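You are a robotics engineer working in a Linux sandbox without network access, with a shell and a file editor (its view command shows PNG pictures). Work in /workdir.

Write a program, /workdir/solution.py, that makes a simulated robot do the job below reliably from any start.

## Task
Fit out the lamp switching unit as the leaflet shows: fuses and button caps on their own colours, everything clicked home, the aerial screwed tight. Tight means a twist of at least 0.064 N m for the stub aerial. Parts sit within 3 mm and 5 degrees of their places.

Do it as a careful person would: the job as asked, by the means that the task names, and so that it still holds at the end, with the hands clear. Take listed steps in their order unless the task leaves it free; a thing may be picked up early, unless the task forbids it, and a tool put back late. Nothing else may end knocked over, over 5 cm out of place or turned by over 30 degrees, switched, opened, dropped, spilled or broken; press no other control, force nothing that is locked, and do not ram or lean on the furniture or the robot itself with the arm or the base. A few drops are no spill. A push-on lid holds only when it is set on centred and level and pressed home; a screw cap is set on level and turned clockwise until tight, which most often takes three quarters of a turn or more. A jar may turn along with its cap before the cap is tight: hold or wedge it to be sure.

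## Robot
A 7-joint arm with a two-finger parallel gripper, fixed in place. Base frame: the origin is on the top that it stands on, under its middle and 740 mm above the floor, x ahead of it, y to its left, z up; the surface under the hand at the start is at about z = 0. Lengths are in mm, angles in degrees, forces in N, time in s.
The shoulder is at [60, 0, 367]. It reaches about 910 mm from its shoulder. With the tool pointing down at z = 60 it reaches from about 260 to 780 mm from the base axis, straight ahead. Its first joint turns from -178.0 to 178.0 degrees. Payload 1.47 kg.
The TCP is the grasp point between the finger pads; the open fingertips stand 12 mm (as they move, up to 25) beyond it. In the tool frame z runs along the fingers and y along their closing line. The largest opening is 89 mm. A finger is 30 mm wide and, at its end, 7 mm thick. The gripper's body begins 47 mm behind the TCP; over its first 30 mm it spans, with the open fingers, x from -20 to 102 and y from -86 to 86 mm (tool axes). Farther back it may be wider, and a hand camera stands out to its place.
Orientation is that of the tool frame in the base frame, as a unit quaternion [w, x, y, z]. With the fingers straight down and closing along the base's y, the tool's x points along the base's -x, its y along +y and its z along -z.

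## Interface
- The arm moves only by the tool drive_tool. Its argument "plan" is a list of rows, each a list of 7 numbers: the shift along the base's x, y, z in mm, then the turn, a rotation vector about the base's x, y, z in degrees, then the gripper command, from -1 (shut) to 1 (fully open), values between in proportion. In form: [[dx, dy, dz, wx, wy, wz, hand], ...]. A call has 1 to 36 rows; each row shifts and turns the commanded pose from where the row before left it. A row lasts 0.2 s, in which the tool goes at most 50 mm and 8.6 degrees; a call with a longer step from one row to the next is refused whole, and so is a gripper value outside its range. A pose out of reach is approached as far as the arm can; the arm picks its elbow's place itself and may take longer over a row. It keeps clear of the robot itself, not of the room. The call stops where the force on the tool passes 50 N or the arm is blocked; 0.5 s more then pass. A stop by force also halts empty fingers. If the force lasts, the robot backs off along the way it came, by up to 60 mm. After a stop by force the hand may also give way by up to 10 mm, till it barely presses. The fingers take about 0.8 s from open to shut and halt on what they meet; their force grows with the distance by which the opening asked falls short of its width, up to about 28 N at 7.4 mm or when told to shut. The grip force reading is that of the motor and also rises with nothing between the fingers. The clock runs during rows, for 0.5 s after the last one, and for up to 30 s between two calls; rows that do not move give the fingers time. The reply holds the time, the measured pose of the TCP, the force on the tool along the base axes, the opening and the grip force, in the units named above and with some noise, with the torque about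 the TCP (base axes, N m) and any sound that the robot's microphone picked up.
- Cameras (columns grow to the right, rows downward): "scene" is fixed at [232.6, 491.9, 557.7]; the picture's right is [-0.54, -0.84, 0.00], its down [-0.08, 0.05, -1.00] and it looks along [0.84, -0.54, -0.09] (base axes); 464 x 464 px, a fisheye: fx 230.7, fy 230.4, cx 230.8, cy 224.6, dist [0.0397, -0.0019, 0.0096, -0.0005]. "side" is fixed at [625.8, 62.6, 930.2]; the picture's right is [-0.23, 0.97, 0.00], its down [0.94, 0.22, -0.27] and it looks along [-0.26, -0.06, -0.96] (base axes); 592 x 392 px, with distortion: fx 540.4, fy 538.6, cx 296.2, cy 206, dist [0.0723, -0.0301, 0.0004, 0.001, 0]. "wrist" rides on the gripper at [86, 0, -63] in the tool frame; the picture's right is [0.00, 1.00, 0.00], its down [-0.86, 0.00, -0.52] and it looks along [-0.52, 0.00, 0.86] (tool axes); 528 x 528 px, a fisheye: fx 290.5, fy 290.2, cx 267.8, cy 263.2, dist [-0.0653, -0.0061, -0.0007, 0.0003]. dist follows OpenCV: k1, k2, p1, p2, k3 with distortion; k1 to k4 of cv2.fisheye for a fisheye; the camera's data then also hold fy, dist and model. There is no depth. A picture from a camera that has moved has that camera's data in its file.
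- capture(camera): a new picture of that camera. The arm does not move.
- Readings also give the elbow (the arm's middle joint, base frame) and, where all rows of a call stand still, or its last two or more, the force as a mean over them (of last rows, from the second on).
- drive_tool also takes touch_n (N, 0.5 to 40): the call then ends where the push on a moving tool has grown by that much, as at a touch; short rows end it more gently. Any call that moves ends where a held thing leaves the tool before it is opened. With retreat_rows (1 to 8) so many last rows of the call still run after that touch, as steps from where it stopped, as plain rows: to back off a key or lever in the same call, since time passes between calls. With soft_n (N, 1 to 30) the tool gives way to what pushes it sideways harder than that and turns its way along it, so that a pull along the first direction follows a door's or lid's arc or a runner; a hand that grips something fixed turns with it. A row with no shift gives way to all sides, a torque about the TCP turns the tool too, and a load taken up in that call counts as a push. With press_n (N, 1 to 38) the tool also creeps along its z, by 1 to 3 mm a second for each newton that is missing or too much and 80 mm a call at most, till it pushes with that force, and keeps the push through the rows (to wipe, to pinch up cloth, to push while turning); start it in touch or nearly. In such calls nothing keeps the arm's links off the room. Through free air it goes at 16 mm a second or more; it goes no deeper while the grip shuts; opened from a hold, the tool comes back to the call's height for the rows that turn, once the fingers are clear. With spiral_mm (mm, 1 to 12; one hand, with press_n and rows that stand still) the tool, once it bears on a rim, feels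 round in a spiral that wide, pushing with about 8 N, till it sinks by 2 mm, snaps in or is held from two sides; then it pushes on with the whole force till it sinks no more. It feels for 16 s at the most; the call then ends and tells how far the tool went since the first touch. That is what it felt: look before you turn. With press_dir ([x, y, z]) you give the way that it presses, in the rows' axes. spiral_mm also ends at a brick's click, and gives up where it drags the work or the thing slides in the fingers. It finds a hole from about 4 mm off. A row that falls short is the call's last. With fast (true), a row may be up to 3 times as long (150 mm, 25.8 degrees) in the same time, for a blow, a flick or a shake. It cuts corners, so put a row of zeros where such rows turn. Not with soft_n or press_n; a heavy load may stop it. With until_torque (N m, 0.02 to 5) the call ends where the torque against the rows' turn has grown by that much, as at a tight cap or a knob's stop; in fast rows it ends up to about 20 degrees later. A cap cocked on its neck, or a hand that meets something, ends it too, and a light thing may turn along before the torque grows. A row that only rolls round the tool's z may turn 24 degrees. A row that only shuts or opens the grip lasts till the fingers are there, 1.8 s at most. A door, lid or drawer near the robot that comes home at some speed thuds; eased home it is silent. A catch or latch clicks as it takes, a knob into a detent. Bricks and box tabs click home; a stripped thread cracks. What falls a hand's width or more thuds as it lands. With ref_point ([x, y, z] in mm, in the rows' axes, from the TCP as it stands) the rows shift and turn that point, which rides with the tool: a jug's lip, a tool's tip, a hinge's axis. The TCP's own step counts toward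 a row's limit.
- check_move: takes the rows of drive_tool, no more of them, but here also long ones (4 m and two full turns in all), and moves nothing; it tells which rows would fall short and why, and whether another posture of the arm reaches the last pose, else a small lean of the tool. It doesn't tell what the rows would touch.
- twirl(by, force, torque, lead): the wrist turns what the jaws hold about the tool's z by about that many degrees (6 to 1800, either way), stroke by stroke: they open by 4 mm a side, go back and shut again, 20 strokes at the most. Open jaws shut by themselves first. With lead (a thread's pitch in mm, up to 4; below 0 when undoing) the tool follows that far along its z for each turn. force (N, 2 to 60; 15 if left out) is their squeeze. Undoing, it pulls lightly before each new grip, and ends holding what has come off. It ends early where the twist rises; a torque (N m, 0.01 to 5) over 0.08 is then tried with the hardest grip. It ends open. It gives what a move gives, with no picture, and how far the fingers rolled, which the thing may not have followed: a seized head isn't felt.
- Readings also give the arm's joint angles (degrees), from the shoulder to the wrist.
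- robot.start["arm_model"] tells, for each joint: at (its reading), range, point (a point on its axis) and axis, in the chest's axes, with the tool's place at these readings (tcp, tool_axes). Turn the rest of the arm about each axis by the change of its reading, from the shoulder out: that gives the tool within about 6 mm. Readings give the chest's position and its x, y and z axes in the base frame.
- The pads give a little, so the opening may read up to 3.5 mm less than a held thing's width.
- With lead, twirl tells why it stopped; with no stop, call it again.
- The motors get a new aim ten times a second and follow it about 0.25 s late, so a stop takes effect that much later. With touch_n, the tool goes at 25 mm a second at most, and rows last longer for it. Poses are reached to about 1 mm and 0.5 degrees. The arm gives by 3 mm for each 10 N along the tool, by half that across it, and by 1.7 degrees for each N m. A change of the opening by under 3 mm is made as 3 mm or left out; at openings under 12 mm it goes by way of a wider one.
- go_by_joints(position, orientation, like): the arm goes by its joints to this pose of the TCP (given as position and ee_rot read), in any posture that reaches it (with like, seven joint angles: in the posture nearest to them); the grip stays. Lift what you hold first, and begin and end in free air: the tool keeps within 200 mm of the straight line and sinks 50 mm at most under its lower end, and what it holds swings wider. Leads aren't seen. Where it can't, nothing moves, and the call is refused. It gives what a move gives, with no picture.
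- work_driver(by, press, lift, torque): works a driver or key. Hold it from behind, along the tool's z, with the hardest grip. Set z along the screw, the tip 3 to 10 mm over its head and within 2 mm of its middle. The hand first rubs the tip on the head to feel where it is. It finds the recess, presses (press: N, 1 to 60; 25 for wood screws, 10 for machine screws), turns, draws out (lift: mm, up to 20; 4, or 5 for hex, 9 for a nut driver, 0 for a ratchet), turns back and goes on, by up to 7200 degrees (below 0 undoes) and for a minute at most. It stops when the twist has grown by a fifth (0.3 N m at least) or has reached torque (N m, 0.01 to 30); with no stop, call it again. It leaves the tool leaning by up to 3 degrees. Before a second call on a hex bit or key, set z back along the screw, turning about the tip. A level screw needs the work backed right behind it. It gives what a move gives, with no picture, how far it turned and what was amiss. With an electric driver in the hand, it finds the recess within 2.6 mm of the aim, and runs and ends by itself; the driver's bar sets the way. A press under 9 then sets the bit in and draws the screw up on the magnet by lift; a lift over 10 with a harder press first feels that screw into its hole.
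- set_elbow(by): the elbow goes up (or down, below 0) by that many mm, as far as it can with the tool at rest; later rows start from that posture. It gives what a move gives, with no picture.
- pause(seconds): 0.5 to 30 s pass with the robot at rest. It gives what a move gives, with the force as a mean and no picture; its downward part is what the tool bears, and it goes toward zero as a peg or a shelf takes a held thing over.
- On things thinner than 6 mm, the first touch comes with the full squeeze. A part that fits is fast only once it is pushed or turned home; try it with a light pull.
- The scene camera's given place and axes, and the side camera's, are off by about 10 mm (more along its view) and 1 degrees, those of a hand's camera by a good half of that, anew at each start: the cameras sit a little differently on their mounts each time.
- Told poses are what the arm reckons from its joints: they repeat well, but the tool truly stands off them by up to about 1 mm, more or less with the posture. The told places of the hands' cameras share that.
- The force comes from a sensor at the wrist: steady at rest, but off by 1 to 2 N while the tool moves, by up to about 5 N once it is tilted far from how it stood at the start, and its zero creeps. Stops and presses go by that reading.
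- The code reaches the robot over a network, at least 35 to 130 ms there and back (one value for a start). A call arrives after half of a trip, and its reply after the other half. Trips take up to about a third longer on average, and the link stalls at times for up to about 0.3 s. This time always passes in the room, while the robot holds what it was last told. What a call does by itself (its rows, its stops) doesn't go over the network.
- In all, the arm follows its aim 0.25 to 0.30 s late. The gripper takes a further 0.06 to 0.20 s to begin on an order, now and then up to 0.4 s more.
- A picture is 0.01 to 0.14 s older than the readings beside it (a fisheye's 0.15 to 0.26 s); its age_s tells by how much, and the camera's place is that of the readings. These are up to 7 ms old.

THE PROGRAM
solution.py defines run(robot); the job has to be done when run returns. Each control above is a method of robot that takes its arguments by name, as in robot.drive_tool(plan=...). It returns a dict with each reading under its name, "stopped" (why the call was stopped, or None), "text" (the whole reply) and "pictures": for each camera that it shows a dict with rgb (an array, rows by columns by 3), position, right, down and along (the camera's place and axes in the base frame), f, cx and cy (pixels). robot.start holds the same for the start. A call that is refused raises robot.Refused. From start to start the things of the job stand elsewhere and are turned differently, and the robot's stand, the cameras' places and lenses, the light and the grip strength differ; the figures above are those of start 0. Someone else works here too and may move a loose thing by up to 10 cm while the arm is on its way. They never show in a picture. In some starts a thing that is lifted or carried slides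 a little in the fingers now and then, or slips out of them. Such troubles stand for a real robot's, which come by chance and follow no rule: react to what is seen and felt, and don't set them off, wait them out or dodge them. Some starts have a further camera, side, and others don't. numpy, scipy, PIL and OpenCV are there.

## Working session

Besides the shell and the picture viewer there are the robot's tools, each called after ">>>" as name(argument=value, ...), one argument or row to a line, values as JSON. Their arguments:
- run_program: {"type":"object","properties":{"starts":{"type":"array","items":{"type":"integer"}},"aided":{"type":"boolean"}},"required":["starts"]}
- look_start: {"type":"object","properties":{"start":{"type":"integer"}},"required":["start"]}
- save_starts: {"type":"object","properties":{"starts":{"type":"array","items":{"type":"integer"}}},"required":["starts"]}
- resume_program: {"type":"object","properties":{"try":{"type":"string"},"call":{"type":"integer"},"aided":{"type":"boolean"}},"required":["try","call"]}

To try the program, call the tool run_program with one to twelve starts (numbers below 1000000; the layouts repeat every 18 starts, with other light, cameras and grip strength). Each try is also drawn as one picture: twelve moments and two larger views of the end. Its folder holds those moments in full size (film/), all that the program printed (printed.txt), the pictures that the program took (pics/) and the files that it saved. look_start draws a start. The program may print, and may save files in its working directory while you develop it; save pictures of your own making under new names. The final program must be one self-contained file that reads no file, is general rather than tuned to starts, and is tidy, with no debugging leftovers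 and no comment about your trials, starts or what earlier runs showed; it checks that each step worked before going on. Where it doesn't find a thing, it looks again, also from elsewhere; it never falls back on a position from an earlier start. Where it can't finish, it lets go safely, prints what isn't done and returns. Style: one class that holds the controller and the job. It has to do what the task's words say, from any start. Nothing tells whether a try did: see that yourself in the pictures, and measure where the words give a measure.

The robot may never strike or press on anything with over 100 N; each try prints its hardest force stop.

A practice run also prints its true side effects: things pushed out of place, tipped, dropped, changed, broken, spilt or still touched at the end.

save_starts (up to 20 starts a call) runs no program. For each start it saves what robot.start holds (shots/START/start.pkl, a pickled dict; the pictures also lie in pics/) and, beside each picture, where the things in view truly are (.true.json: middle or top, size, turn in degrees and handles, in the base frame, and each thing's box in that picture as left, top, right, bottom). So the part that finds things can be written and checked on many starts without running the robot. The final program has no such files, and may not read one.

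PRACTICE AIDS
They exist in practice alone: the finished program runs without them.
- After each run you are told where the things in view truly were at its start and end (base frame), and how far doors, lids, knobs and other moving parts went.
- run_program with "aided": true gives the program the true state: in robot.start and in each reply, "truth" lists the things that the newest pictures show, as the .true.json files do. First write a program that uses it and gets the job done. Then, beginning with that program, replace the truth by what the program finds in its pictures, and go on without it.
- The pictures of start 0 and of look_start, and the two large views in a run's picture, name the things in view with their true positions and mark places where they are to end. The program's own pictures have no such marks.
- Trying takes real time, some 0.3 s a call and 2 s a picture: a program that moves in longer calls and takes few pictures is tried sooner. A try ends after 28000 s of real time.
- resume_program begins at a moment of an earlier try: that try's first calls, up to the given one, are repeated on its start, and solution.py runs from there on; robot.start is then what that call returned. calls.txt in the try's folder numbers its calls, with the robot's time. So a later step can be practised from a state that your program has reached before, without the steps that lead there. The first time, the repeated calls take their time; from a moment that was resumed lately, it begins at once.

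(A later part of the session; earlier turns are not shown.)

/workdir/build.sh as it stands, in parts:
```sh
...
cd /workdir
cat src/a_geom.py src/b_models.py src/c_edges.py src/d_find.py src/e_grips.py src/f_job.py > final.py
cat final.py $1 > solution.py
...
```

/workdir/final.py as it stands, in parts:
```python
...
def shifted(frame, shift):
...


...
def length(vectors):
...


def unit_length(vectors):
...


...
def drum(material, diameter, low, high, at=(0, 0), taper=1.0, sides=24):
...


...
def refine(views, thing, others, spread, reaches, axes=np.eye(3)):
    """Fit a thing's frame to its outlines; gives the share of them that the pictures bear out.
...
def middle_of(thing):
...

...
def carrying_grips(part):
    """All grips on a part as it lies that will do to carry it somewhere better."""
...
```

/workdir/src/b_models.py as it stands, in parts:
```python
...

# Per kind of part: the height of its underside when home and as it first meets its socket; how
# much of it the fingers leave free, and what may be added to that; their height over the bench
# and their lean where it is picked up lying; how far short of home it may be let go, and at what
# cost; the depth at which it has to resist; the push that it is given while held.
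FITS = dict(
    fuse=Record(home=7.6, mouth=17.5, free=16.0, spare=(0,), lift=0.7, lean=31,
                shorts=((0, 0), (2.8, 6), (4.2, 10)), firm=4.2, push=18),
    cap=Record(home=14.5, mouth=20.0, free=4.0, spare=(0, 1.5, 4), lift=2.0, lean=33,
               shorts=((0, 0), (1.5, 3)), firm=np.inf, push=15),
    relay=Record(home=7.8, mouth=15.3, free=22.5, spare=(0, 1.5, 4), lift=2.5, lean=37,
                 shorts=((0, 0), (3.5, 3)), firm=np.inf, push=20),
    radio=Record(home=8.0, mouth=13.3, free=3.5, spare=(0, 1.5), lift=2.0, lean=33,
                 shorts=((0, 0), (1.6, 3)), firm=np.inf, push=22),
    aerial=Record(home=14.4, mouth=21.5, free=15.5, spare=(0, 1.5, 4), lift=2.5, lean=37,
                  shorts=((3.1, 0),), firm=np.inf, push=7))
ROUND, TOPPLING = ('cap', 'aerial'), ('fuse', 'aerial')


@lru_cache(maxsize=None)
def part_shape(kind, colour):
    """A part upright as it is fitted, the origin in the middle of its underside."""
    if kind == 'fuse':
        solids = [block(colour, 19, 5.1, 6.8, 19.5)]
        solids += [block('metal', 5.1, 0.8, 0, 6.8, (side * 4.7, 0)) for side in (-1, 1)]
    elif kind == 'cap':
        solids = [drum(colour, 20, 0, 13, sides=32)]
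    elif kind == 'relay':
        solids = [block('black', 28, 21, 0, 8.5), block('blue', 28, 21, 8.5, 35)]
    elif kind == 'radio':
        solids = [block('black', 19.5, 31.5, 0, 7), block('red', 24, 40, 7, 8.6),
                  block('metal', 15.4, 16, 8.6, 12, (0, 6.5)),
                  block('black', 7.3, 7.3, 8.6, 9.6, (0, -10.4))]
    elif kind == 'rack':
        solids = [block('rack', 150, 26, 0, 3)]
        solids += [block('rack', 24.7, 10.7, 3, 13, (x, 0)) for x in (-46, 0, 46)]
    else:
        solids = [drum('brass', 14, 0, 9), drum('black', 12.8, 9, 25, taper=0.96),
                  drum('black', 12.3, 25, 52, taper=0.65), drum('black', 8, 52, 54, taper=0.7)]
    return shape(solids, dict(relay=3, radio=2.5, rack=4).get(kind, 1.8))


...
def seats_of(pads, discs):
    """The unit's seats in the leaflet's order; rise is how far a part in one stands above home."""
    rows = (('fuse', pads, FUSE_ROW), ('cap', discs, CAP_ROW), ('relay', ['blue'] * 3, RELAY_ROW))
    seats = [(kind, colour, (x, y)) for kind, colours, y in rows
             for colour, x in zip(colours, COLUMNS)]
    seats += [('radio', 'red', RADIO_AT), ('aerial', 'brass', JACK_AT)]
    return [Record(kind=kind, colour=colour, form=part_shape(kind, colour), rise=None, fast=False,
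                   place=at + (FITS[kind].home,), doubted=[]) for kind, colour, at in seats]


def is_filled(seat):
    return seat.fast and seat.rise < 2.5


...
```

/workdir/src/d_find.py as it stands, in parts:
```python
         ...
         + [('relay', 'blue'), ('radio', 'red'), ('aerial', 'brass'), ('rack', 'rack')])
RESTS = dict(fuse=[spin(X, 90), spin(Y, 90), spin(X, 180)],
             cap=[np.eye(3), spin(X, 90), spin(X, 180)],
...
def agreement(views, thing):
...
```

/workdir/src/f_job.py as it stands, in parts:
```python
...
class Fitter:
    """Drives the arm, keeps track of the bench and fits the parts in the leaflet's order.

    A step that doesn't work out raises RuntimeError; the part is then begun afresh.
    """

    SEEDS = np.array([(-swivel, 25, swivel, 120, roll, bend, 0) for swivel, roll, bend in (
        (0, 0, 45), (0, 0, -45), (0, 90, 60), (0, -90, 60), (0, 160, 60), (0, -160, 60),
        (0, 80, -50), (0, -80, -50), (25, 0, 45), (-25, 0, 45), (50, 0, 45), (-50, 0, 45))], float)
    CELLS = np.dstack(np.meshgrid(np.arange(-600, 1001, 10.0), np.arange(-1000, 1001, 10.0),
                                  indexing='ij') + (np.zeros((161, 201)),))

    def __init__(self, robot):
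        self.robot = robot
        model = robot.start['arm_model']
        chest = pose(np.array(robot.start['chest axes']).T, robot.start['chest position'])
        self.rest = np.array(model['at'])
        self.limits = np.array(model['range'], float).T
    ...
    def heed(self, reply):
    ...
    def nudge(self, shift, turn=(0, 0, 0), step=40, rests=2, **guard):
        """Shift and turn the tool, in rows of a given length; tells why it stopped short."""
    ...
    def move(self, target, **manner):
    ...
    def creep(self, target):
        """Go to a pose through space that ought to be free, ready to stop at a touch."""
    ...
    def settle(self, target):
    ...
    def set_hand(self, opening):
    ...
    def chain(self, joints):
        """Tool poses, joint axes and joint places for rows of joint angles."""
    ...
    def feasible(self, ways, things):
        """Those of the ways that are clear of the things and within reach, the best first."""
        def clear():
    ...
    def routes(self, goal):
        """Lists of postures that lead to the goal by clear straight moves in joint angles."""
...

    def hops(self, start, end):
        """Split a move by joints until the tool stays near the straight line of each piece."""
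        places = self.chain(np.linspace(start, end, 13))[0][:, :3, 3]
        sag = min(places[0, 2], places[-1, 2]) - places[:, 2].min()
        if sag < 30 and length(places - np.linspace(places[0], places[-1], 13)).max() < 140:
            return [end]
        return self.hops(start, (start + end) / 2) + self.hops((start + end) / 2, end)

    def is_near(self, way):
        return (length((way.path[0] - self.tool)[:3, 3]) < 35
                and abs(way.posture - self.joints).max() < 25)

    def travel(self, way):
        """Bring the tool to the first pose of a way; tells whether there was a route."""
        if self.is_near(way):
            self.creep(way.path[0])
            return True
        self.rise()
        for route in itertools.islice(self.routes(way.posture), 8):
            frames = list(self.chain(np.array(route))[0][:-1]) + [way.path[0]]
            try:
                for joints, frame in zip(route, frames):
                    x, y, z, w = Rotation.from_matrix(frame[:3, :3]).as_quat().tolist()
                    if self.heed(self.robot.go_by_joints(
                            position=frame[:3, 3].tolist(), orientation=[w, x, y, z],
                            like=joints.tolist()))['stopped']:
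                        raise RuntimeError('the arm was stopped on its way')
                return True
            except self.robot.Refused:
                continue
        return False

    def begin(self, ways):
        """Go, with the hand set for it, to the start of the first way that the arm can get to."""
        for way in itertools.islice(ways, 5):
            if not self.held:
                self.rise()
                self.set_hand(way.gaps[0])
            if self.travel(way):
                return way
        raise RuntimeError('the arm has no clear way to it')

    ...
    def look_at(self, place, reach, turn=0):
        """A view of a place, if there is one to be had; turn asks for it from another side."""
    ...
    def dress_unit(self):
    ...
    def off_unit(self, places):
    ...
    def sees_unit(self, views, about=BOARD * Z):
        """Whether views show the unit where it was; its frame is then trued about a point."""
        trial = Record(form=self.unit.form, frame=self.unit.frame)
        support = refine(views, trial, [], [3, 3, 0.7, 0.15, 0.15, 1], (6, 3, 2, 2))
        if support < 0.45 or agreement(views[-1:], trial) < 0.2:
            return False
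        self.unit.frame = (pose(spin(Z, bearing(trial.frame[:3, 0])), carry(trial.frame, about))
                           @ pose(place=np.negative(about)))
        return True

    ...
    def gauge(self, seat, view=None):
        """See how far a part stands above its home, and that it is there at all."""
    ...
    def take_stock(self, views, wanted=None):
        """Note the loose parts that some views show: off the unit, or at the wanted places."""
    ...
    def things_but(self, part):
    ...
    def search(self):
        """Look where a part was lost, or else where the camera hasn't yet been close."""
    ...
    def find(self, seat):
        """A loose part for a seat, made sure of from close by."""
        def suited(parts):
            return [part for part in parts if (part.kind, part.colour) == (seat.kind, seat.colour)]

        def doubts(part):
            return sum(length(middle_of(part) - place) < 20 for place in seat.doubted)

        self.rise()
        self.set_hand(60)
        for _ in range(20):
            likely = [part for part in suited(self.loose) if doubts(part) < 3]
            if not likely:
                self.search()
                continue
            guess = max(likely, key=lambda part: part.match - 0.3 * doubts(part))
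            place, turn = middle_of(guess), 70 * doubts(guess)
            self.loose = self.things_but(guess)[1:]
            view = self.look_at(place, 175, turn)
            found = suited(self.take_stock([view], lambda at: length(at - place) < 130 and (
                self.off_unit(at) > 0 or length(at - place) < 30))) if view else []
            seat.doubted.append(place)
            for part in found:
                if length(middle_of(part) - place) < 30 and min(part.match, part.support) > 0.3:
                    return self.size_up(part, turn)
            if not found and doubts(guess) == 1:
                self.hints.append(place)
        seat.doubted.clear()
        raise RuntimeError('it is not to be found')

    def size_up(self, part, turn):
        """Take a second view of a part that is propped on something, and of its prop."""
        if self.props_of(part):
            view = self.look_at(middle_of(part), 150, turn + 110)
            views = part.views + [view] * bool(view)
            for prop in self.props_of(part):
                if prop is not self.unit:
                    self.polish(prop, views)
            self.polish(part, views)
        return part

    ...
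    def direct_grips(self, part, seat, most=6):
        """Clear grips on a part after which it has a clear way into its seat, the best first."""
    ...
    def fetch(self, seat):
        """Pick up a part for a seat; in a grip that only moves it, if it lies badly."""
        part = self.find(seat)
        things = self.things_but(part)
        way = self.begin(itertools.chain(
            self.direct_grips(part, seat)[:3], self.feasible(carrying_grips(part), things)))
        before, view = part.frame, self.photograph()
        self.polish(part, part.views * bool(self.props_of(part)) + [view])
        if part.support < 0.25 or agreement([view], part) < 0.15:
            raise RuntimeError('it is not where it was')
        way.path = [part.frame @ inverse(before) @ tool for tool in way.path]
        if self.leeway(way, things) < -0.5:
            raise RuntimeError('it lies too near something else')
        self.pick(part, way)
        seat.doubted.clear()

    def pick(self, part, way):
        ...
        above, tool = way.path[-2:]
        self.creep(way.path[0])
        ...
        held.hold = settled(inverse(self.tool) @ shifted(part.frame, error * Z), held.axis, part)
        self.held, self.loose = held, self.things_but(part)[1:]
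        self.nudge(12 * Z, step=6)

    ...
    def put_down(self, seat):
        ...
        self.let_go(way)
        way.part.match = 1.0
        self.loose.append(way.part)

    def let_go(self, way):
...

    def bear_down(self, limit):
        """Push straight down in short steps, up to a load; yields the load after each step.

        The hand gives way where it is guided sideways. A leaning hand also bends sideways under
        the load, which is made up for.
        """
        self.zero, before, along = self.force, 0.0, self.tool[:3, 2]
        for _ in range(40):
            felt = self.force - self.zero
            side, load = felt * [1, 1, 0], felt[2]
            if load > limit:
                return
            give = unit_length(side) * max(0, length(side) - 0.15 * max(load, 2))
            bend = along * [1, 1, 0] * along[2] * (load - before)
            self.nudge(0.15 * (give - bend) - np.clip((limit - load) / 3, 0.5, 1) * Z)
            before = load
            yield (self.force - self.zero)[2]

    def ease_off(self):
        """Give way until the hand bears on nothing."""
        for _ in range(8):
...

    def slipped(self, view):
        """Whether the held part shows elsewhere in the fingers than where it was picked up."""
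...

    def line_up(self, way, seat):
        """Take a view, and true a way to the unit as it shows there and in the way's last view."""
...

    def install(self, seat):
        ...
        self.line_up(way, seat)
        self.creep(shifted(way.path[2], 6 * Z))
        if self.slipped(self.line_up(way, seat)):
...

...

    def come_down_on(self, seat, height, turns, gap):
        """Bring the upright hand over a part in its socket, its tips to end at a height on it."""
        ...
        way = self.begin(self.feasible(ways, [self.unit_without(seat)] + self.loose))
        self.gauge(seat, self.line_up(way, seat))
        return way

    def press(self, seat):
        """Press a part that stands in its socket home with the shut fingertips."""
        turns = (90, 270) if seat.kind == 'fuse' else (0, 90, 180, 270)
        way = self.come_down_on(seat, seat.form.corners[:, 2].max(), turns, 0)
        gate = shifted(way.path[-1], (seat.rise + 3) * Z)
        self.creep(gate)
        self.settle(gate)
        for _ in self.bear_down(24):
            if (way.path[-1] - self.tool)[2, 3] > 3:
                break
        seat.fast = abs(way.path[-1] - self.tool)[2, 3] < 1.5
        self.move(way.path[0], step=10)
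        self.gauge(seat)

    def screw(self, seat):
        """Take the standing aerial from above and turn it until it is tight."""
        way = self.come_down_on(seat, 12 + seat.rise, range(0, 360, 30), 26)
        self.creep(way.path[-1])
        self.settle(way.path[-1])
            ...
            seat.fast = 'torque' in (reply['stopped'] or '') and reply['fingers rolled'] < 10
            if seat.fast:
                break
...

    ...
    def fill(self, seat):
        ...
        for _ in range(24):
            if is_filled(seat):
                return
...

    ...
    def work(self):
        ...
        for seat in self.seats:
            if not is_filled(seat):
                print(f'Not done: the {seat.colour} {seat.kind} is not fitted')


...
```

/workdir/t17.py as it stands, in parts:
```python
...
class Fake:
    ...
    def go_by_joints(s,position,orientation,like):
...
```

```bash
cd /workdir && python - <<'EOF'
import re
p='src/b_models.py'; s=open(p).read()
s=s.replace("solids = [drum(colour, 20, 0, 13, sides=32)]","solids = [drum(colour, 20, 0, 13, taper=0.89, sides=32)]")
a=s.index("# Per kind of part:"); b=s.index("@lru_cache(maxsize=None)\ndef part_shape")
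s=s[:a]+'''# Per kind of part: the height of its underside when home and as it first meets its socket; how
# much of it the fingers leave free, and what may be added to that; their height over the bench
# and their lean where it is picked up lying; how far short of home it may be let go, and at what
# cost; the push that it is given while held.
FITS = dict(
    fuse=Record(home=7.6, mouth=17.5, free=16.0, spare=(0,), lift=0.7, lean=31,
                shorts=((0, 0), (2.8, 6), (4.2, 10)), push=18),
    cap=Record(home=14.5, mouth=20.4, free=4.0, spare=(0, 1.5, 4), lift=2.0, lean=33,
               shorts=((0, 0), (1.5, 3)), push=15),
    relay=Record(home=8.1, mouth=16.0, free=22.5, spare=(0, 1.5, 4), lift=2.5, lean=37,
                 shorts=((0, 0), (3.5, 3)), push=20),
    radio=Record(home=8.3, mouth=14.0, free=3.5, spare=(0, 1.5), lift=2.0, lean=33,
                 shorts=((0, 0), (1.6, 3)), push=22),
    aerial=Record(home=14.4, mouth=21.5, free=15.5, spare=(0, 1.5, 4), lift=2.5, lean=37,
                  shorts=((3.1, 0),), push=7))
ROUND, TOPPLING, BLADED = ('cap', 'aerial'), ('fuse', 'aerial'), ('fuse', 'relay')


'''+s[b:]
s=s.replace('''                   place=at + (FITS[kind].home,), doubted=[]) for kind, colour, at in seats]


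def is_filled(seat):
    return seat.fast and seat.rise < 2.5
''','''                   place=at + (FITS[kind].home,), doubted=[], moves=0)
            for kind, colour, at in seats]
''')
open(p,'w').write(s)

p='src/f_job.py'; s=open(p).read()
def swap(a,b,new):
    global s
    i=s.index(a); j=s.index(b,i); s=s[:i]+new+s[j:]
swap("    def hops(self","    def is_near",'''    def hops(self, start, end):
        """Split a move by joints into short pieces in which the tool sinks but little."""
        places = self.chain(np.linspace(start, end, 9))[0][:, :3, 3]
        if (min(places[0, 2], places[-1, 2]) - places[:, 2].min() < 30
                and abs(end - start)[:6].max() < 45 and length(places[-1] - places[0]) < 320):
            return [end]
        return self.hops(start, (start + end) / 2) + self.hops((start + end) / 2, end)

    def hop(self, joints, frame=None, halvings=2):
        """Go by the joints to a posture, in halves if need be; tells whether the arm got there."""
        frame = self.chain(joints[None])[0][0] if frame is None else frame
        x, y, z, w = Rotation.from_matrix(frame[:3, :3]).as_quat().tolist()
        try:
            reply = self.robot.go_by_joints(position=frame[:3, 3].tolist(),
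                                            orientation=[w, x, y, z], like=joints.tolist())
        except self.robot.Refused:
            return (halvings > 0 and self.hop((self.joints + joints) / 2, None, halvings - 1)
                    and self.hop(joints, frame, halvings - 1))
        if self.heed(reply)['stopped']:
            raise RuntimeError('the arm was stopped on its way')
        return (abs(self.joints - joints) < [45, 10, 45, 10, 45, 10, 45]).all()

''')
swap("        for route in itertools.islice(self.routes(way.posture), 8):","    def begin",'''        return any(all(map(self.hop, route[:-1])) and self.hop(route[-1], way.path[0])
                   for route in itertools.islice(self.routes(way.posture), 5))

''')
s=s.replace("agreement(views[-1:], trial) < 0.2:","agreement(views[-1:], trial) < 0.1:")
swap("        def suited(parts):","    def size_up",'''        def doubts(part):
            return (sum(length(middle_of(part) - place) < 20 for place in seat.doubted)
                    + 2 * (part.kind != seat.kind))

        self.rise()
        self.set_hand(60)
        for _ in range(20):
            likely = [part for part in self.loose
                      if seat.colour in AKIN.get(part.colour, [part.colour]) and doubts(part) < 3]
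            if not likely:
                self.search()
                continue
            guess = max(likely, key=lambda part: part.match - 0.3 * doubts(part))
            place, turn = middle_of(guess), 70 * doubts(guess) * (guess.kind == seat.kind)
            self.loose = self.things_but(guess)[1:]
            view = self.look_at(place, 175, turn)
            found = self.take_stock([view], lambda at: length(at - place) < 130 and (
                self.off_unit(at) > 0 or length(at - place) < 30)) if view else []
            found = [part for part in found if length(middle_of(part) - place) < 30]
            seat.doubted.append(place)
            for part in found:
                if ((part.kind, part.colour) == (seat.kind, seat.colour)
                        and min(part.match, part.support) > 0.3):
                    return self.size_up(part, turn)
            if not found and doubts(guess) == 1:
                self.hints.append(place)
        seat.doubted.clear()
        raise RuntimeError('it is not to be found')

''')
s=s.replace('''        way = self.begin(itertools.chain(
            self.direct_grips(part, seat)[:3], self.feasible(carrying_grips(part), things)))
''','''        direct = self.direct_grips(part, seat)[:3]
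        easy = [way for way in direct if way.total < 9 + 3 * seat.moves]
        way = self.begin(itertools.chain(
            easy, itertools.islice(self.feasible(carrying_grips(part), things), 3), direct))
''')
s=s.replace("for way in itertools.islice(ways, 5):","for way in itertools.islice(ways, 7):")
s=s.replace('''        self.held, self.loose = held,''','''        held.play = np.cross(Z, tool[:3, 1]) @ tool[:3, :3]
        self.held, self.loose = held,''')
s=s.replace("        way.part.match = 1.0\n","        way.part.match = 1.0\n        seat.moves += 1\n")
swap("    def bear_down","    def ease_off",'''    def bear_down(self, limit):
        """Push straight down in short steps, up to a load; yields the load after each step.

        The hand gives way where it is guided sideways. A leaning hand also bends sideways under
        the load, which is made up for.
        """
        before, along = 0.0, self.tool[:3, 2]
        for _ in range(40):
            felt = self.force - self.zero
            side, load = felt * [1, 1, 0], felt[2]
            if load > limit:
                return
            give = unit_length(side) * max(0, length(side) - 0.15 * max(load, 2))
            bend = along * [1, 1, 0] * along[2] * (load - before)
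            step = np.clip((limit - load) / 3, 0.5, 1.4 if load < 1 else 1)
            self.nudge(0.15 * (give - bend) - step * Z)
            before = load
            yield (self.force - self.zero)[2]

''')
swap("    def slipped","    def line_up",'''    def true_hold(self, view, way):
        """Correct the hold, and a way, by where the part shows; tells whether it has kept still.

        A small shift is put down to the one direction that was not felt when it was picked up.
        """
        part, axes = view.load.pop(), view.camera[:3, :3]
        before, sight = part.frame, middle_of(part) - view.camera[:3, 3]
        support = refine([view], part, [self.unit], [0.5, 3, 0.01, 0.01, 0.01, 0.01], (8, 4, 2, 2),
                         axes)
        shift, play = (part.frame - before)[:3, 3] @ axes[:, 1], self.tool[:3, :3] @ self.held.play
        if support < 0.2 or abs(shift) > 2.5:
            return False
        shown = np.cross(play, sight) @ axes[:, 0] / (sight @ axes[:, 2])
        slide = shift * shown / (shown ** 2 + 0.25)
        self.held.hold = shifted(self.held.hold, slide * self.held.play)
        way.path = [shifted(tool, -slide * play) for tool in way.path]
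        return True

''')
swap("        self.creep(shifted(way.path[2], 6 * Z))","    def come_down_on",'''        self.creep(shifted(way.path[2], 8 * Z))
        if not self.true_hold(self.line_up(way, seat), way) and seat.moves < 4:
            self.held.chances = 0
            raise RuntimeError('it has shifted in the fingers')
        self.insert(seat, way)
        self.let_go(way)
        self.gauge(seat)
        seat.fast &= seat.rise < 3

    def insert(self, seat, way):
        """Feel for the socket round the place where it was seen, and push the part down it."""
        fit, mouth = FITS[seat.kind], way.path[2]
        across = mouth[:3, 1]
        for ahead, aside in self.FEELING:
            gate = shifted(mouth, 3 * Z + ahead * np.cross(across, Z) + aside * across)
            self.creep(gate)
            self.settle(gate)
            self.zero = self.force
            entered = self.push_in(seat, way)
            self.ease_off()
            if entered:
                seat.rise = max(0.0, fit.mouth - fit.home - (mouth - self.tool)[2, 3])
                self.dress_unit()
                return
            self.nudge((gate - self.tool)[2, 3] * Z, step=2)
        raise RuntimeError('it does not go into its socket')

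    def push_in(self, seat, way):
        """Push the held part down; tells whether it is in its socket rather than on or beside it.

        A rim stops a part dead. Blades in their contacts drag more and more as they go in.
        """
        fit, bladed = FITS[seat.kind], seat.kind in BLADED
        deepest = fit.mouth - fit.home - way.short + (2 if way.short < 1 else 0.5)
        snaps, before, met, depth = self.snaps, 0.0, 0.0, 0.0
        for load in self.bear_down(fit.push):
            depth = (way.path[2] - self.tool)[2, 3]
            met, before = depth if before < 2.5 else met, load
            seat.fast = self.snaps > snaps and load > 13
            stopped = load > 9 and depth - met < 0.5 and (bladed or depth < 2)
            if self.snaps == snaps and (stopped or bladed and depth > 4.2 and load < 2.5):
                return False
            if seat.fast or depth > deepest:
                break
        return self.snaps > snaps or depth > 2

''')
swap("        self.gauge(seat, self.line_up(way, seat))\n        return way","    def screw",'''        self.gauge(seat, self.line_up(way, seat))
        return way

    def press(self, seat):
        """Press a part that stands in its socket home with the shut fingertips."""
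        fit, snaps = FITS[seat.kind], self.snaps
        turns = (90, 270) if seat.kind == 'fuse' else (0, 90, 180, 270)
        way = self.come_down_on(seat, seat.form.corners[:, 2].max(), turns, 0)
        gate = shifted(way.path[-1], (fit.mouth - fit.home + 2) * Z)
        self.creep(gate)
        self.settle(gate)
        self.zero = self.force
        for _ in self.bear_down(24):
            if (way.path[-1] - self.tool)[2, 3] > 3:
                break
        rise = (self.tool - way.path[-1])[2, 3]
        self.move(way.path[0], step=10)
        self.gauge(seat)
        seat.fast = abs(rise) < (2.8 if self.snaps > snaps else 1.8)

''')
s=s.replace("self.come_down_on(seat, 12 + seat.rise, range(0, 360, 30), 26)","self.come_down_on(seat, 15.5, range(0, 360, 30), 26)")
s=s.replace("if is_filled(seat):","if seat.fast:").replace("if not is_filled(seat):","if not seat.fast:")
s=s.replace("    CELLS = np.dstack(","""    FEELING = ((0, 0), (1.5, 0), (-1.5, 0), (0, 1.4), (0, -1.4), (3, 0), (-3, 0))
    CELLS = np.dstack(""")
open(p,'w').write(s)

p='src/d_find.py'; s=open(p).read()
s=s.replace("RESTS = dict(","AKIN = dict.fromkeys(('yellow', 'brass', 'orange'), ('yellow', 'brass', 'orange'))\nRESTS = dict(")
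open(p,'w').write(s)
EOF
grep -n "KINDS" src/*.py; grep -n "def doubts" -A4 src/f_job.py
```

```text
src/d_find.py:5:KINDS = ([('fuse', colour) for colour in FUSE_COLOURS] + [('cap', colour) for colour in CAP_COLOURS]
523:        def doubts(part):
524-            return (sum(length(middle_of(part) - place) < 20 for place in seat.doubted)
525-                    + 2 * (part.kind != seat.kind))
526-
527-        self.rise()
```

```bash
cd /workdir; ls; cat build.sh; wc -l src/*
```

```text
__pycache__
build.sh
data.py
final.py
fitlib.py
geo.py
kin.py
lib.py
m1.py
m2.py
m3.py
m4.py
pics
runs
shots
show.py
solution.py
src
start0
t1.py
t10.py
t11.py
t12.py
t13.py
t14.py
t15.py
t16.py
t17.py
t18.py
t19.py
t2.py
t3.py
t4.py
t5.py
t6.py
t7.py
t8.py
t9.py
tmp
tools.py
x1.py
xlib.py
xlib2.py
#!/bin/sh
# build.sh [tail]  -> solution.py
cd /workdir
cat src/a_geom.py src/b_models.py src/c_edges.py src/d_find.py src/e_grips.py src/f_job.py > final.py
cat final.py $1 > solution.py
python -m py_compile solution.py
   194 src/a_geom.py
   136 src/b_models.py
   182 src/c_edges.py
   286 src/d_find.py
   163 src/dev_arm.py
    39 src/dev_gather.py
    39 src/dev_hops.py
    30 src/dev_hops2.py
   115 src/dev_tail.py
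   161 src/e_grips.py
   864 src/f_job.py
  2209 total
```

```bash
cd /workdir; cat src/a_geom.py src/b_models.py
```

```text
"""Fit out the lamp switching unit: fuses, button caps, relays, radio board, aerial.

All lengths are in mm, angles in degrees and poses are 4 x 4 matrices. Things are modelled as
sets of convex solids, which serve both to find them in the wrist camera's pictures and to keep
the arm clear of them.
"""
import itertools
from contextlib import suppress
from functools import lru_cache
from types import SimpleNamespace as Record

import cv2
import numpy as np
from scipy.spatial.transform import Rotation

X, Y, Z = np.eye(3)

# Per material: its usual colour; the ends of the stretch of chroma (red less green, blue less
# the two) that it covers from washed out to full; the scatter across it; its range of log light.
LOOKS = dict(
    table=((80, 107, 141), (-0.066, 0.12), (-0.088, 0.158), 0.014, (-1.4, 0.5)),
    green=((35, 90, 55), (-0.07, 0), (-0.38, -0.025), 0.025, (-1.8, 0.4)),
    black=((24, 24, 28), (0, 0), (-0.025, 0.085), 0.028, (-4, -0.75)),
    socket=((24, 24, 28), (0, 0), (-0.025, 0.085), 0.35, (-4, -0.7)),
    finger=((28, 29, 33), (0, 0), (-0.025, 0.085), 0.028, (-4, -0.75)),
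    blue=((35, 75, 185), (-0.075, 0.23), (-0.15, 0.52), 0.028, (-1.8, 0.6)),
    white=((205, 205, 210), (0, 0), (-0.022, 0.055), 0.018, (-0.15, 1.5)),
    orange=((200, 95, 40), (0.12, -0.115), (0.39, -0.39), 0.028, (-1.6, 0.6)),
    purple=((115, 55, 165), (0.045, 0.095), (0.2, 0.34), 0.025, (-1.8, 0.7)),
    red=((180, 35, 42), (0.11, -0.045), (0.68, -0.31), 0.025, (-1.8, 0.7)),
    yellow=((205, 180, 45), (0.02, -0.12), (0.078, -0.46), 0.02, (-1.2, 0.9)),
    brass=((160, 125, 45), (0.03, -0.1), (0.135, -0.43), 0.028, (-1.8, 0.7)),
    grey=((150, 150, 156), (0, 0), (-0.025, 0.055), 0.018, (-0.9, 1.5)),
    metal=((140, 140, 146), (0, 0), (-0.02, 0.05), 0.025, (-0.5, 1.5)),
    rack=((85, 85, 92), (0, 0), (-0.025, 0.06), 0.018, (-2.5, 0.6)))
MATERIALS = list(LOOKS) + ['other']
PALETTE = np.array([look[0] for look in LOOKS.values()] + [(0, 0, 0)], float)
TABLE, FINGER, OTHER = map(MATERIALS.index, ('table', 'finger', 'other'))


# ---------------------------------------------------------------- poses

def spin(axis, degrees=1.0):
    return Rotation.from_rotvec(np.multiply(axis, degrees), degrees=True).as_matrix()


def turn_between(start, end):
    """Rotation vector, in the outer axes, that takes one pose's orientation to another's."""
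    return Rotation.from_matrix(end[:3, :3] @ start[:3, :3].T).as_rotvec(degrees=True)


def pose(axes=np.eye(3), place=(0, 0, 0)):
    result = np.eye(4)
    result[:3, :3], result[:3, 3] = axes, place
    return result


def shifted(frame, shift):
    return pose(frame[:3, :3], frame[:3, 3] + shift)


def inverse(frame):
    return pose(frame[:3, :3].T, -frame[:3, :3].T @ frame[:3, 3])


def carry(frame, points):
    return np.asarray(points, float) @ np.swapaxes(frame[..., :3, :3], -1, -2) + (
        frame[:3, 3] if frame.ndim == 2 else frame[..., None, :3, 3])


def twist(six):
    return pose(spin(six[3:]), six[:3])


def length(vectors):
    return np.linalg.norm(vectors, axis=-1)


def unit_length(vectors):
    return vectors / (length(vectors)[..., None] + 1e-12)


def bearing(vector):
    return np.degrees(np.arctan2(vector[1], vector[0]))


def toward(heading):
    return spin(Z, heading) @ X


def facing(heading, tilt):
    """Tool axes with the camera's side toward heading, raised by tilt from pointing down."""
    return spin(Z, heading) @ spin(Y, -tilt) @ np.diag([1.0, -1.0, -1.0])


# ---------------------------------------------------------------- convex solids

def prism(material, outline, low, high, at=(0, 0), taper=1.0):
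    outline = np.asarray(outline, float)
    rings = [np.c_[outline * scale + at, np.full(len(outline), z)]
             for scale, z in ((1.0, low), (taper, high))]
    return material, np.vstack(rings)


def block(material, width, depth, low, high, at=(0, 0)):
    outline = np.array([[1, -1], [1, 1], [-1, 1], [-1, -1]]) * [width / 2, depth / 2]
    return prism(material, outline, low, high, at)


def span(material, xs, ys, zs):
    return block(material, np.ptp(xs), np.ptp(ys), min(zs), max(zs), (np.mean(xs), np.mean(ys)))


def drum(material, diameter, low, high, at=(0, 0), taper=1.0, sides=24):
    angles = np.arange(sides) * 2 * np.pi / sides
    return prism(material, np.c_[np.cos(angles), np.sin(angles)] * diameter / 2, low, high, at,
                 taper)


def moved(solid, frame):
    return solid[0], carry(frame, solid[1])


def shape(solids, step=2.0):
    """Face planes, edges and evenly spread surface samples of a set of convex solids."""
    normals, centres, firsts, edges, samples = [], [], [], [], []
    for index, (_, corners) in enumerate(solids):
        n, first = len(corners) // 2, len(normals)
        firsts.append(first)
        faces = [corners[:n][::-1], corners[n:]]
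        for i in range(n):
            j = (i + 1) % n
            faces.append(corners[[i, j, n + j, n + i]])
            edges += [(corners[i], corners[j], first, first + 2 + i, index),
                      (corners[n + i], corners[n + j], first + 1, first + 2 + i, index),
                      (corners[j], corners[n + j], first + 2 + i, first + 2 + j, index)]
        for face in faces:
            middle = face.mean(0)
            here, there = face - middle, np.roll(face, -1, 0) - middle
            areas = length(np.cross(here, there)) / 2
            normals.append(unit_length(np.cross(here, there).sum(0)))
            centres.append(middle)
            count = max(1, round(areas.sum() / step ** 2))
            order = np.arange(count) + 0.5
            sector = order / count * len(face)
            k, part = sector.astype(int), (sector % 1)[:, None]
            reach = np.sqrt((order * 0.618034 + 0.19) % 1)[:, None] * (count > 1)
            points = middle + reach * (here[k] * (1 - part) + there[k] * part)
            samples += [(p, normals[-1], areas.sum() / count, index) for p in points]
    form = Record(solids=solids, materials=np.array([MATERIALS.index(s[0]) for s in solids]),
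                  normals=np.array(normals), centres=np.array(centres), firsts=firsts,
                  levels=np.sum(np.multiply(normals, centres), 1),
                  faces=[slice(a, b) for a, b in zip(firsts, firsts[1:] + [None])],
                  corners=np.vstack([s[1] for s in solids]),
                  edges=[np.array(column) for column in zip(*edges)])
    samples = [np.array(column) for column in zip(*samples)]
    bare = distance(form, samples[0] + 0.02 * samples[1]) > 0
    form.points, form.outward, form.areas, form.owner = (column[bare] for column in samples)
    return form


def distance(form, points):
    """Distance of points from a shape; below zero inside, and a little short off its edges."""
    heights = points @ form.normals.T - form.levels
    return np.maximum.reduceat(heights, form.firsts, axis=-1).min(-1)


def outline_points(solids, step):
    """Points along all edges of the solids, and a coarser scatter over their faces."""
    form = shape(solids, 1.5 * step)
    along = [np.linspace(a, b, int(length(b - a) / step) + 2) for a, b in zip(*form.edges[:2])]
    return np.unique(np.round(np.vstack(along + [form.points]), 1), axis=0)


def cast(scene, origin, rays):
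    """Range and material of the first solid that each ray meets among the scene's things."""
    ranges = np.full(len(rays), np.inf)
    materials = np.full(len(rays), TABLE)
    for thing in scene:
        form, eye = thing.form, carry(inverse(thing.frame), origin)
        local = rays @ thing.frame[:3, :3]
        gaps = form.levels - form.normals @ eye
        for (material, corners), faces in zip(form.solids, form.faces):
            sights = unit_length(corners - eye)
            ahead = unit_length(sights.sum(0))
            cone = (sights @ ahead).min()
            near = np.flatnonzero(local @ ahead >= (cone if cone > 0 else -1))
            slopes = form.normals[faces] @ local[near].T
            crossings = gaps[faces, None] / np.where(slopes == 0, 1e-12, slopes)
            enter = np.where(slopes < 0, crossings, 0).max(0)
            leave = np.where(slopes >= 0, crossings, ranges[near]).min(0)
            hit = (enter > 0) & (enter < np.minimum(leave, ranges[near]))
            ranges[near[hit]], materials[near[hit]] = enter[hit], MATERIALS.index(material)
    return ranges, materials


# ---------------------------------------------------------------- what things look like

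FUSE_COLOURS = ('purple', 'red', 'yellow')
CAP_COLOURS = ('blue', 'white', 'orange')
COLUMNS = (-82.0, -24.0, 34.0)
FUSE_ROW, CAP_ROW, RELAY_ROW = -9.0, -45.0, 32.0
RADIO_AT, JACK_AT = (88.0, -25.0), (88.0, 45.0)
BOARD = 8.0

# Per kind of part: the height of its underside when home and as it first meets its socket; how
# much of it the fingers leave free, and what may be added to that; their height over the bench
# and their lean where it is picked up lying; how far short of home it may be let go, and at what
# cost; the push that it is given while held.
FITS = dict(
    fuse=Record(home=7.6, mouth=17.5, free=16.0, spare=(0,), lift=0.7, lean=31,
                shorts=((0, 0), (2.8, 6), (4.2, 10)), push=18),
    cap=Record(home=14.5, mouth=20.4, free=4.0, spare=(0, 1.5, 4), lift=2.0, lean=33,
               shorts=((0, 0), (1.5, 3)), push=15),
    relay=Record(home=8.1, mouth=16.0, free=22.5, spare=(0, 1.5, 4), lift=2.5, lean=37,
                 shorts=((0, 0), (3.5, 3)), push=20),
    radio=Record(home=8.3, mouth=14.0, free=3.5, spare=(0, 1.5), lift=2.0, lean=33,
                 shorts=((0, 0), (1.6, 3)), push=22),
    aerial=Record(home=14.4, mouth=21.5, free=15.5, spare=(0, 1.5, 4), lift=2.5, lean=37,
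                  shorts=((3.1, 0),), push=7))
ROUND, TOPPLING, BLADED = ('cap', 'aerial'), ('fuse', 'aerial'), ('fuse', 'relay')


@lru_cache(maxsize=None)
def part_shape(kind, colour):
    """A part upright as it is fitted, the origin in the middle of its underside."""
    if kind == 'fuse':
        solids = [block(colour, 19, 5.1, 6.8, 19.5)]
        solids += [block('metal', 5.1, 0.8, 0, 6.8, (side * 4.7, 0)) for side in (-1, 1)]
    elif kind == 'cap':
        solids = [drum(colour, 20, 0, 13, taper=0.89, sides=32)]
    elif kind == 'relay':
        solids = [block('black', 28, 21, 0, 8.5), block('blue', 28, 21, 8.5, 35)]
    elif kind == 'radio':
        solids = [block('black', 19.5, 31.5, 0, 7), block('red', 24, 40, 7, 8.6),
                  block('metal', 15.4, 16, 8.6, 12, (0, 6.5)),
                  block('black', 7.3, 7.3, 8.6, 9.6, (0, -10.4))]
    elif kind == 'rack':
        solids = [block('rack', 150, 26, 0, 3)]
        solids += [block('rack', 24.7, 10.7, 3, 13, (x, 0)) for x in (-46, 0, 46)]
    else:
        solids = [drum('brass', 14, 0, 9), drum('black', 12.8, 9, 25, taper=0.96),
                  drum('black', 12.3, 25, 52, taper=0.65), drum('black', 8, 52, 54, taper=0.7)]
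    return shape(solids, dict(relay=3, radio=2.5, rack=4).get(kind, 1.8))


@lru_cache(maxsize=None)
def unit_shape(pads=('other',) * 3, discs=('other',) * 3, fitted=()):
    """The unit, its x axis toward the radio's end, with any printed colours and fitted parts."""
    solids = [block('green', 234, 150, 0, BOARD)]
    for side in (-1, 1):
        solids += [block('grey', 243, 2.5, 0, 13.2, (0, side * 78.25)),
                   block('grey', 2.5, 159, 0, 13.2, (side * 120.25, 0)),
                   block('other', 238, 2, 0, BOARD, (0, side * 76)),
                   block('other', 2, 154, 0, BOARD, (side * 118, 0)),
                   block('other', 18, 27, 0, 3, (side * 131, 0))]
    for x, pad, disc in zip(COLUMNS, pads, discs):
        solids += [block(pad, 36, 16.1, BOARD, BOARD + 0.4, (x, FUSE_ROW)),
                   drum(disc, 29.8, BOARD, BOARD + 0.4, (x, CAP_ROW), sides=32),
                   block('socket', 24.7, 10.4, BOARD, 17.5, (x, FUSE_ROW)),
                   block('socket', 33.3, 26.1, BOARD, 15.2, (x, RELAY_ROW)),
                   block('socket', 13.2, 13.2, BOARD, 14.3, (x, CAP_ROW)),
                   drum('other', 7, 14.3, 20, (x, CAP_ROW), sides=8),
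                   block('other', 22, 10, BOARD, 20, (x, 65.5)),
                   block('other', 50, 9, BOARD, BOARD + 0.1, (x, -67.5))]
    solids += [block('socket', 24.8, 36.5, BOARD, 13.3, RADIO_AT),
               drum('other', 10, BOARD, 11, JACK_AT, sides=6),
               drum('brass', 6.2, 11, 19.5, JACK_AT, sides=12)]
    for kind, colour, place in fitted:
        solids += [moved(solid, pose(place=place)) for solid in part_shape(kind, colour).solids]
    return shape(solids, 6.0)


def seats_of(pads, discs):
    """The unit's seats in the leaflet's order; rise is how far a part in one stands above home."""
    rows = (('fuse', pads, FUSE_ROW), ('cap', discs, CAP_ROW), ('relay', ['blue'] * 3, RELAY_ROW))
    seats = [(kind, colour, (x, y)) for kind, colours, y in rows
             for colour, x in zip(colours, COLUMNS)]
    seats += [('radio', 'red', RADIO_AT), ('aerial', 'brass', JACK_AT)]
    return [Record(kind=kind, colour=colour, form=part_shape(kind, colour), rise=None, fast=False,
                   place=at + (FITS[kind].home,), doubted=[], moves=0)
            for kind, colour, at in seats]


def fingertip(gap):
    """How far the fingertips stand beyond the TCP at an opening."""
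    return np.sqrt(55 ** 2 - (gap / 2 - 9) ** 2) - 30.04


def finger_solids(gap):
    solids = []
    for side in (-1, 1):
        for material, half, corner, ys, (front, back) in (
                ('finger', 15, 2, (0, 2), (1.2, 32)), ('finger', 16, 2.3, (2, 7), (0.2, 32)),
                ('finger', 8, 0.1, (7, 13.8), (11, 40)), ('other', 15, 0.1, (0, 22), (32, 60)),
                ('other', 11, 0.1, (0, 43), (48, 85))):
            tip, root = fingertip(gap) - front, fingertip(gap) - back
            profile = [(half, root), (half, tip - corner), (half - corner, tip),
                       (corner - half, tip), (-half, tip - corner), (-half, root)]
            solids.append(moved(prism(material, profile, *sorted(side * (gap / 2 + np.array(ys)))),
                                pose(spin(X, 90))))
    return solids


BODY_SOLIDS = [span('other', (-32, 33), (-56, 56), (-150, -45)),
               span('other', (-61, -32), (-28, 28), (-125, -81)),
               span('other', (33, 80), (-18, 18), (-150, -85)),
               moved(block('other', 24, 32, -33, 0),
                     pose(spin(Y, -31.2), (86, 0, -70)))]
STAND = shape([span('other', (-135, 138), (-130, 220), (58, 100)),
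               span('other', (-135, 110), (-110, 200), (0, 58)),
               drum('other', 220, 100, 150, sides=12),
               drum('other', 150, 100, 430, (60, 0), sides=12)], 100)
LEAFLET, LEAFLET_FACE = (
    shape([moved(prism(material, profile, -half, half), pose(np.array([Y, Z, X]).T))], 30)
    for material, profile, half in (('other', [(-100, 0), (102, 0), (54, 273)], 215),
                                    ('white', [(-94, 2), (-93, 2), (56, 266)], 210)))


@lru_cache(maxsize=None)
def hand_points(gap):
    """Surface points of the fingers and of the rest of the hand, in the tool's frame."""
    solids = finger_solids(gap)
    return (outline_points([s for s in solids if s[0] == 'finger'], 4),
            outline_points([s for s in solids if s[0] == 'other'] + BODY_SOLIDS, 14))


@lru_cache(maxsize=None)
def hand_shape(gap):
    return shape(finger_solids(gap) + BODY_SOLIDS[:1], 40)
```

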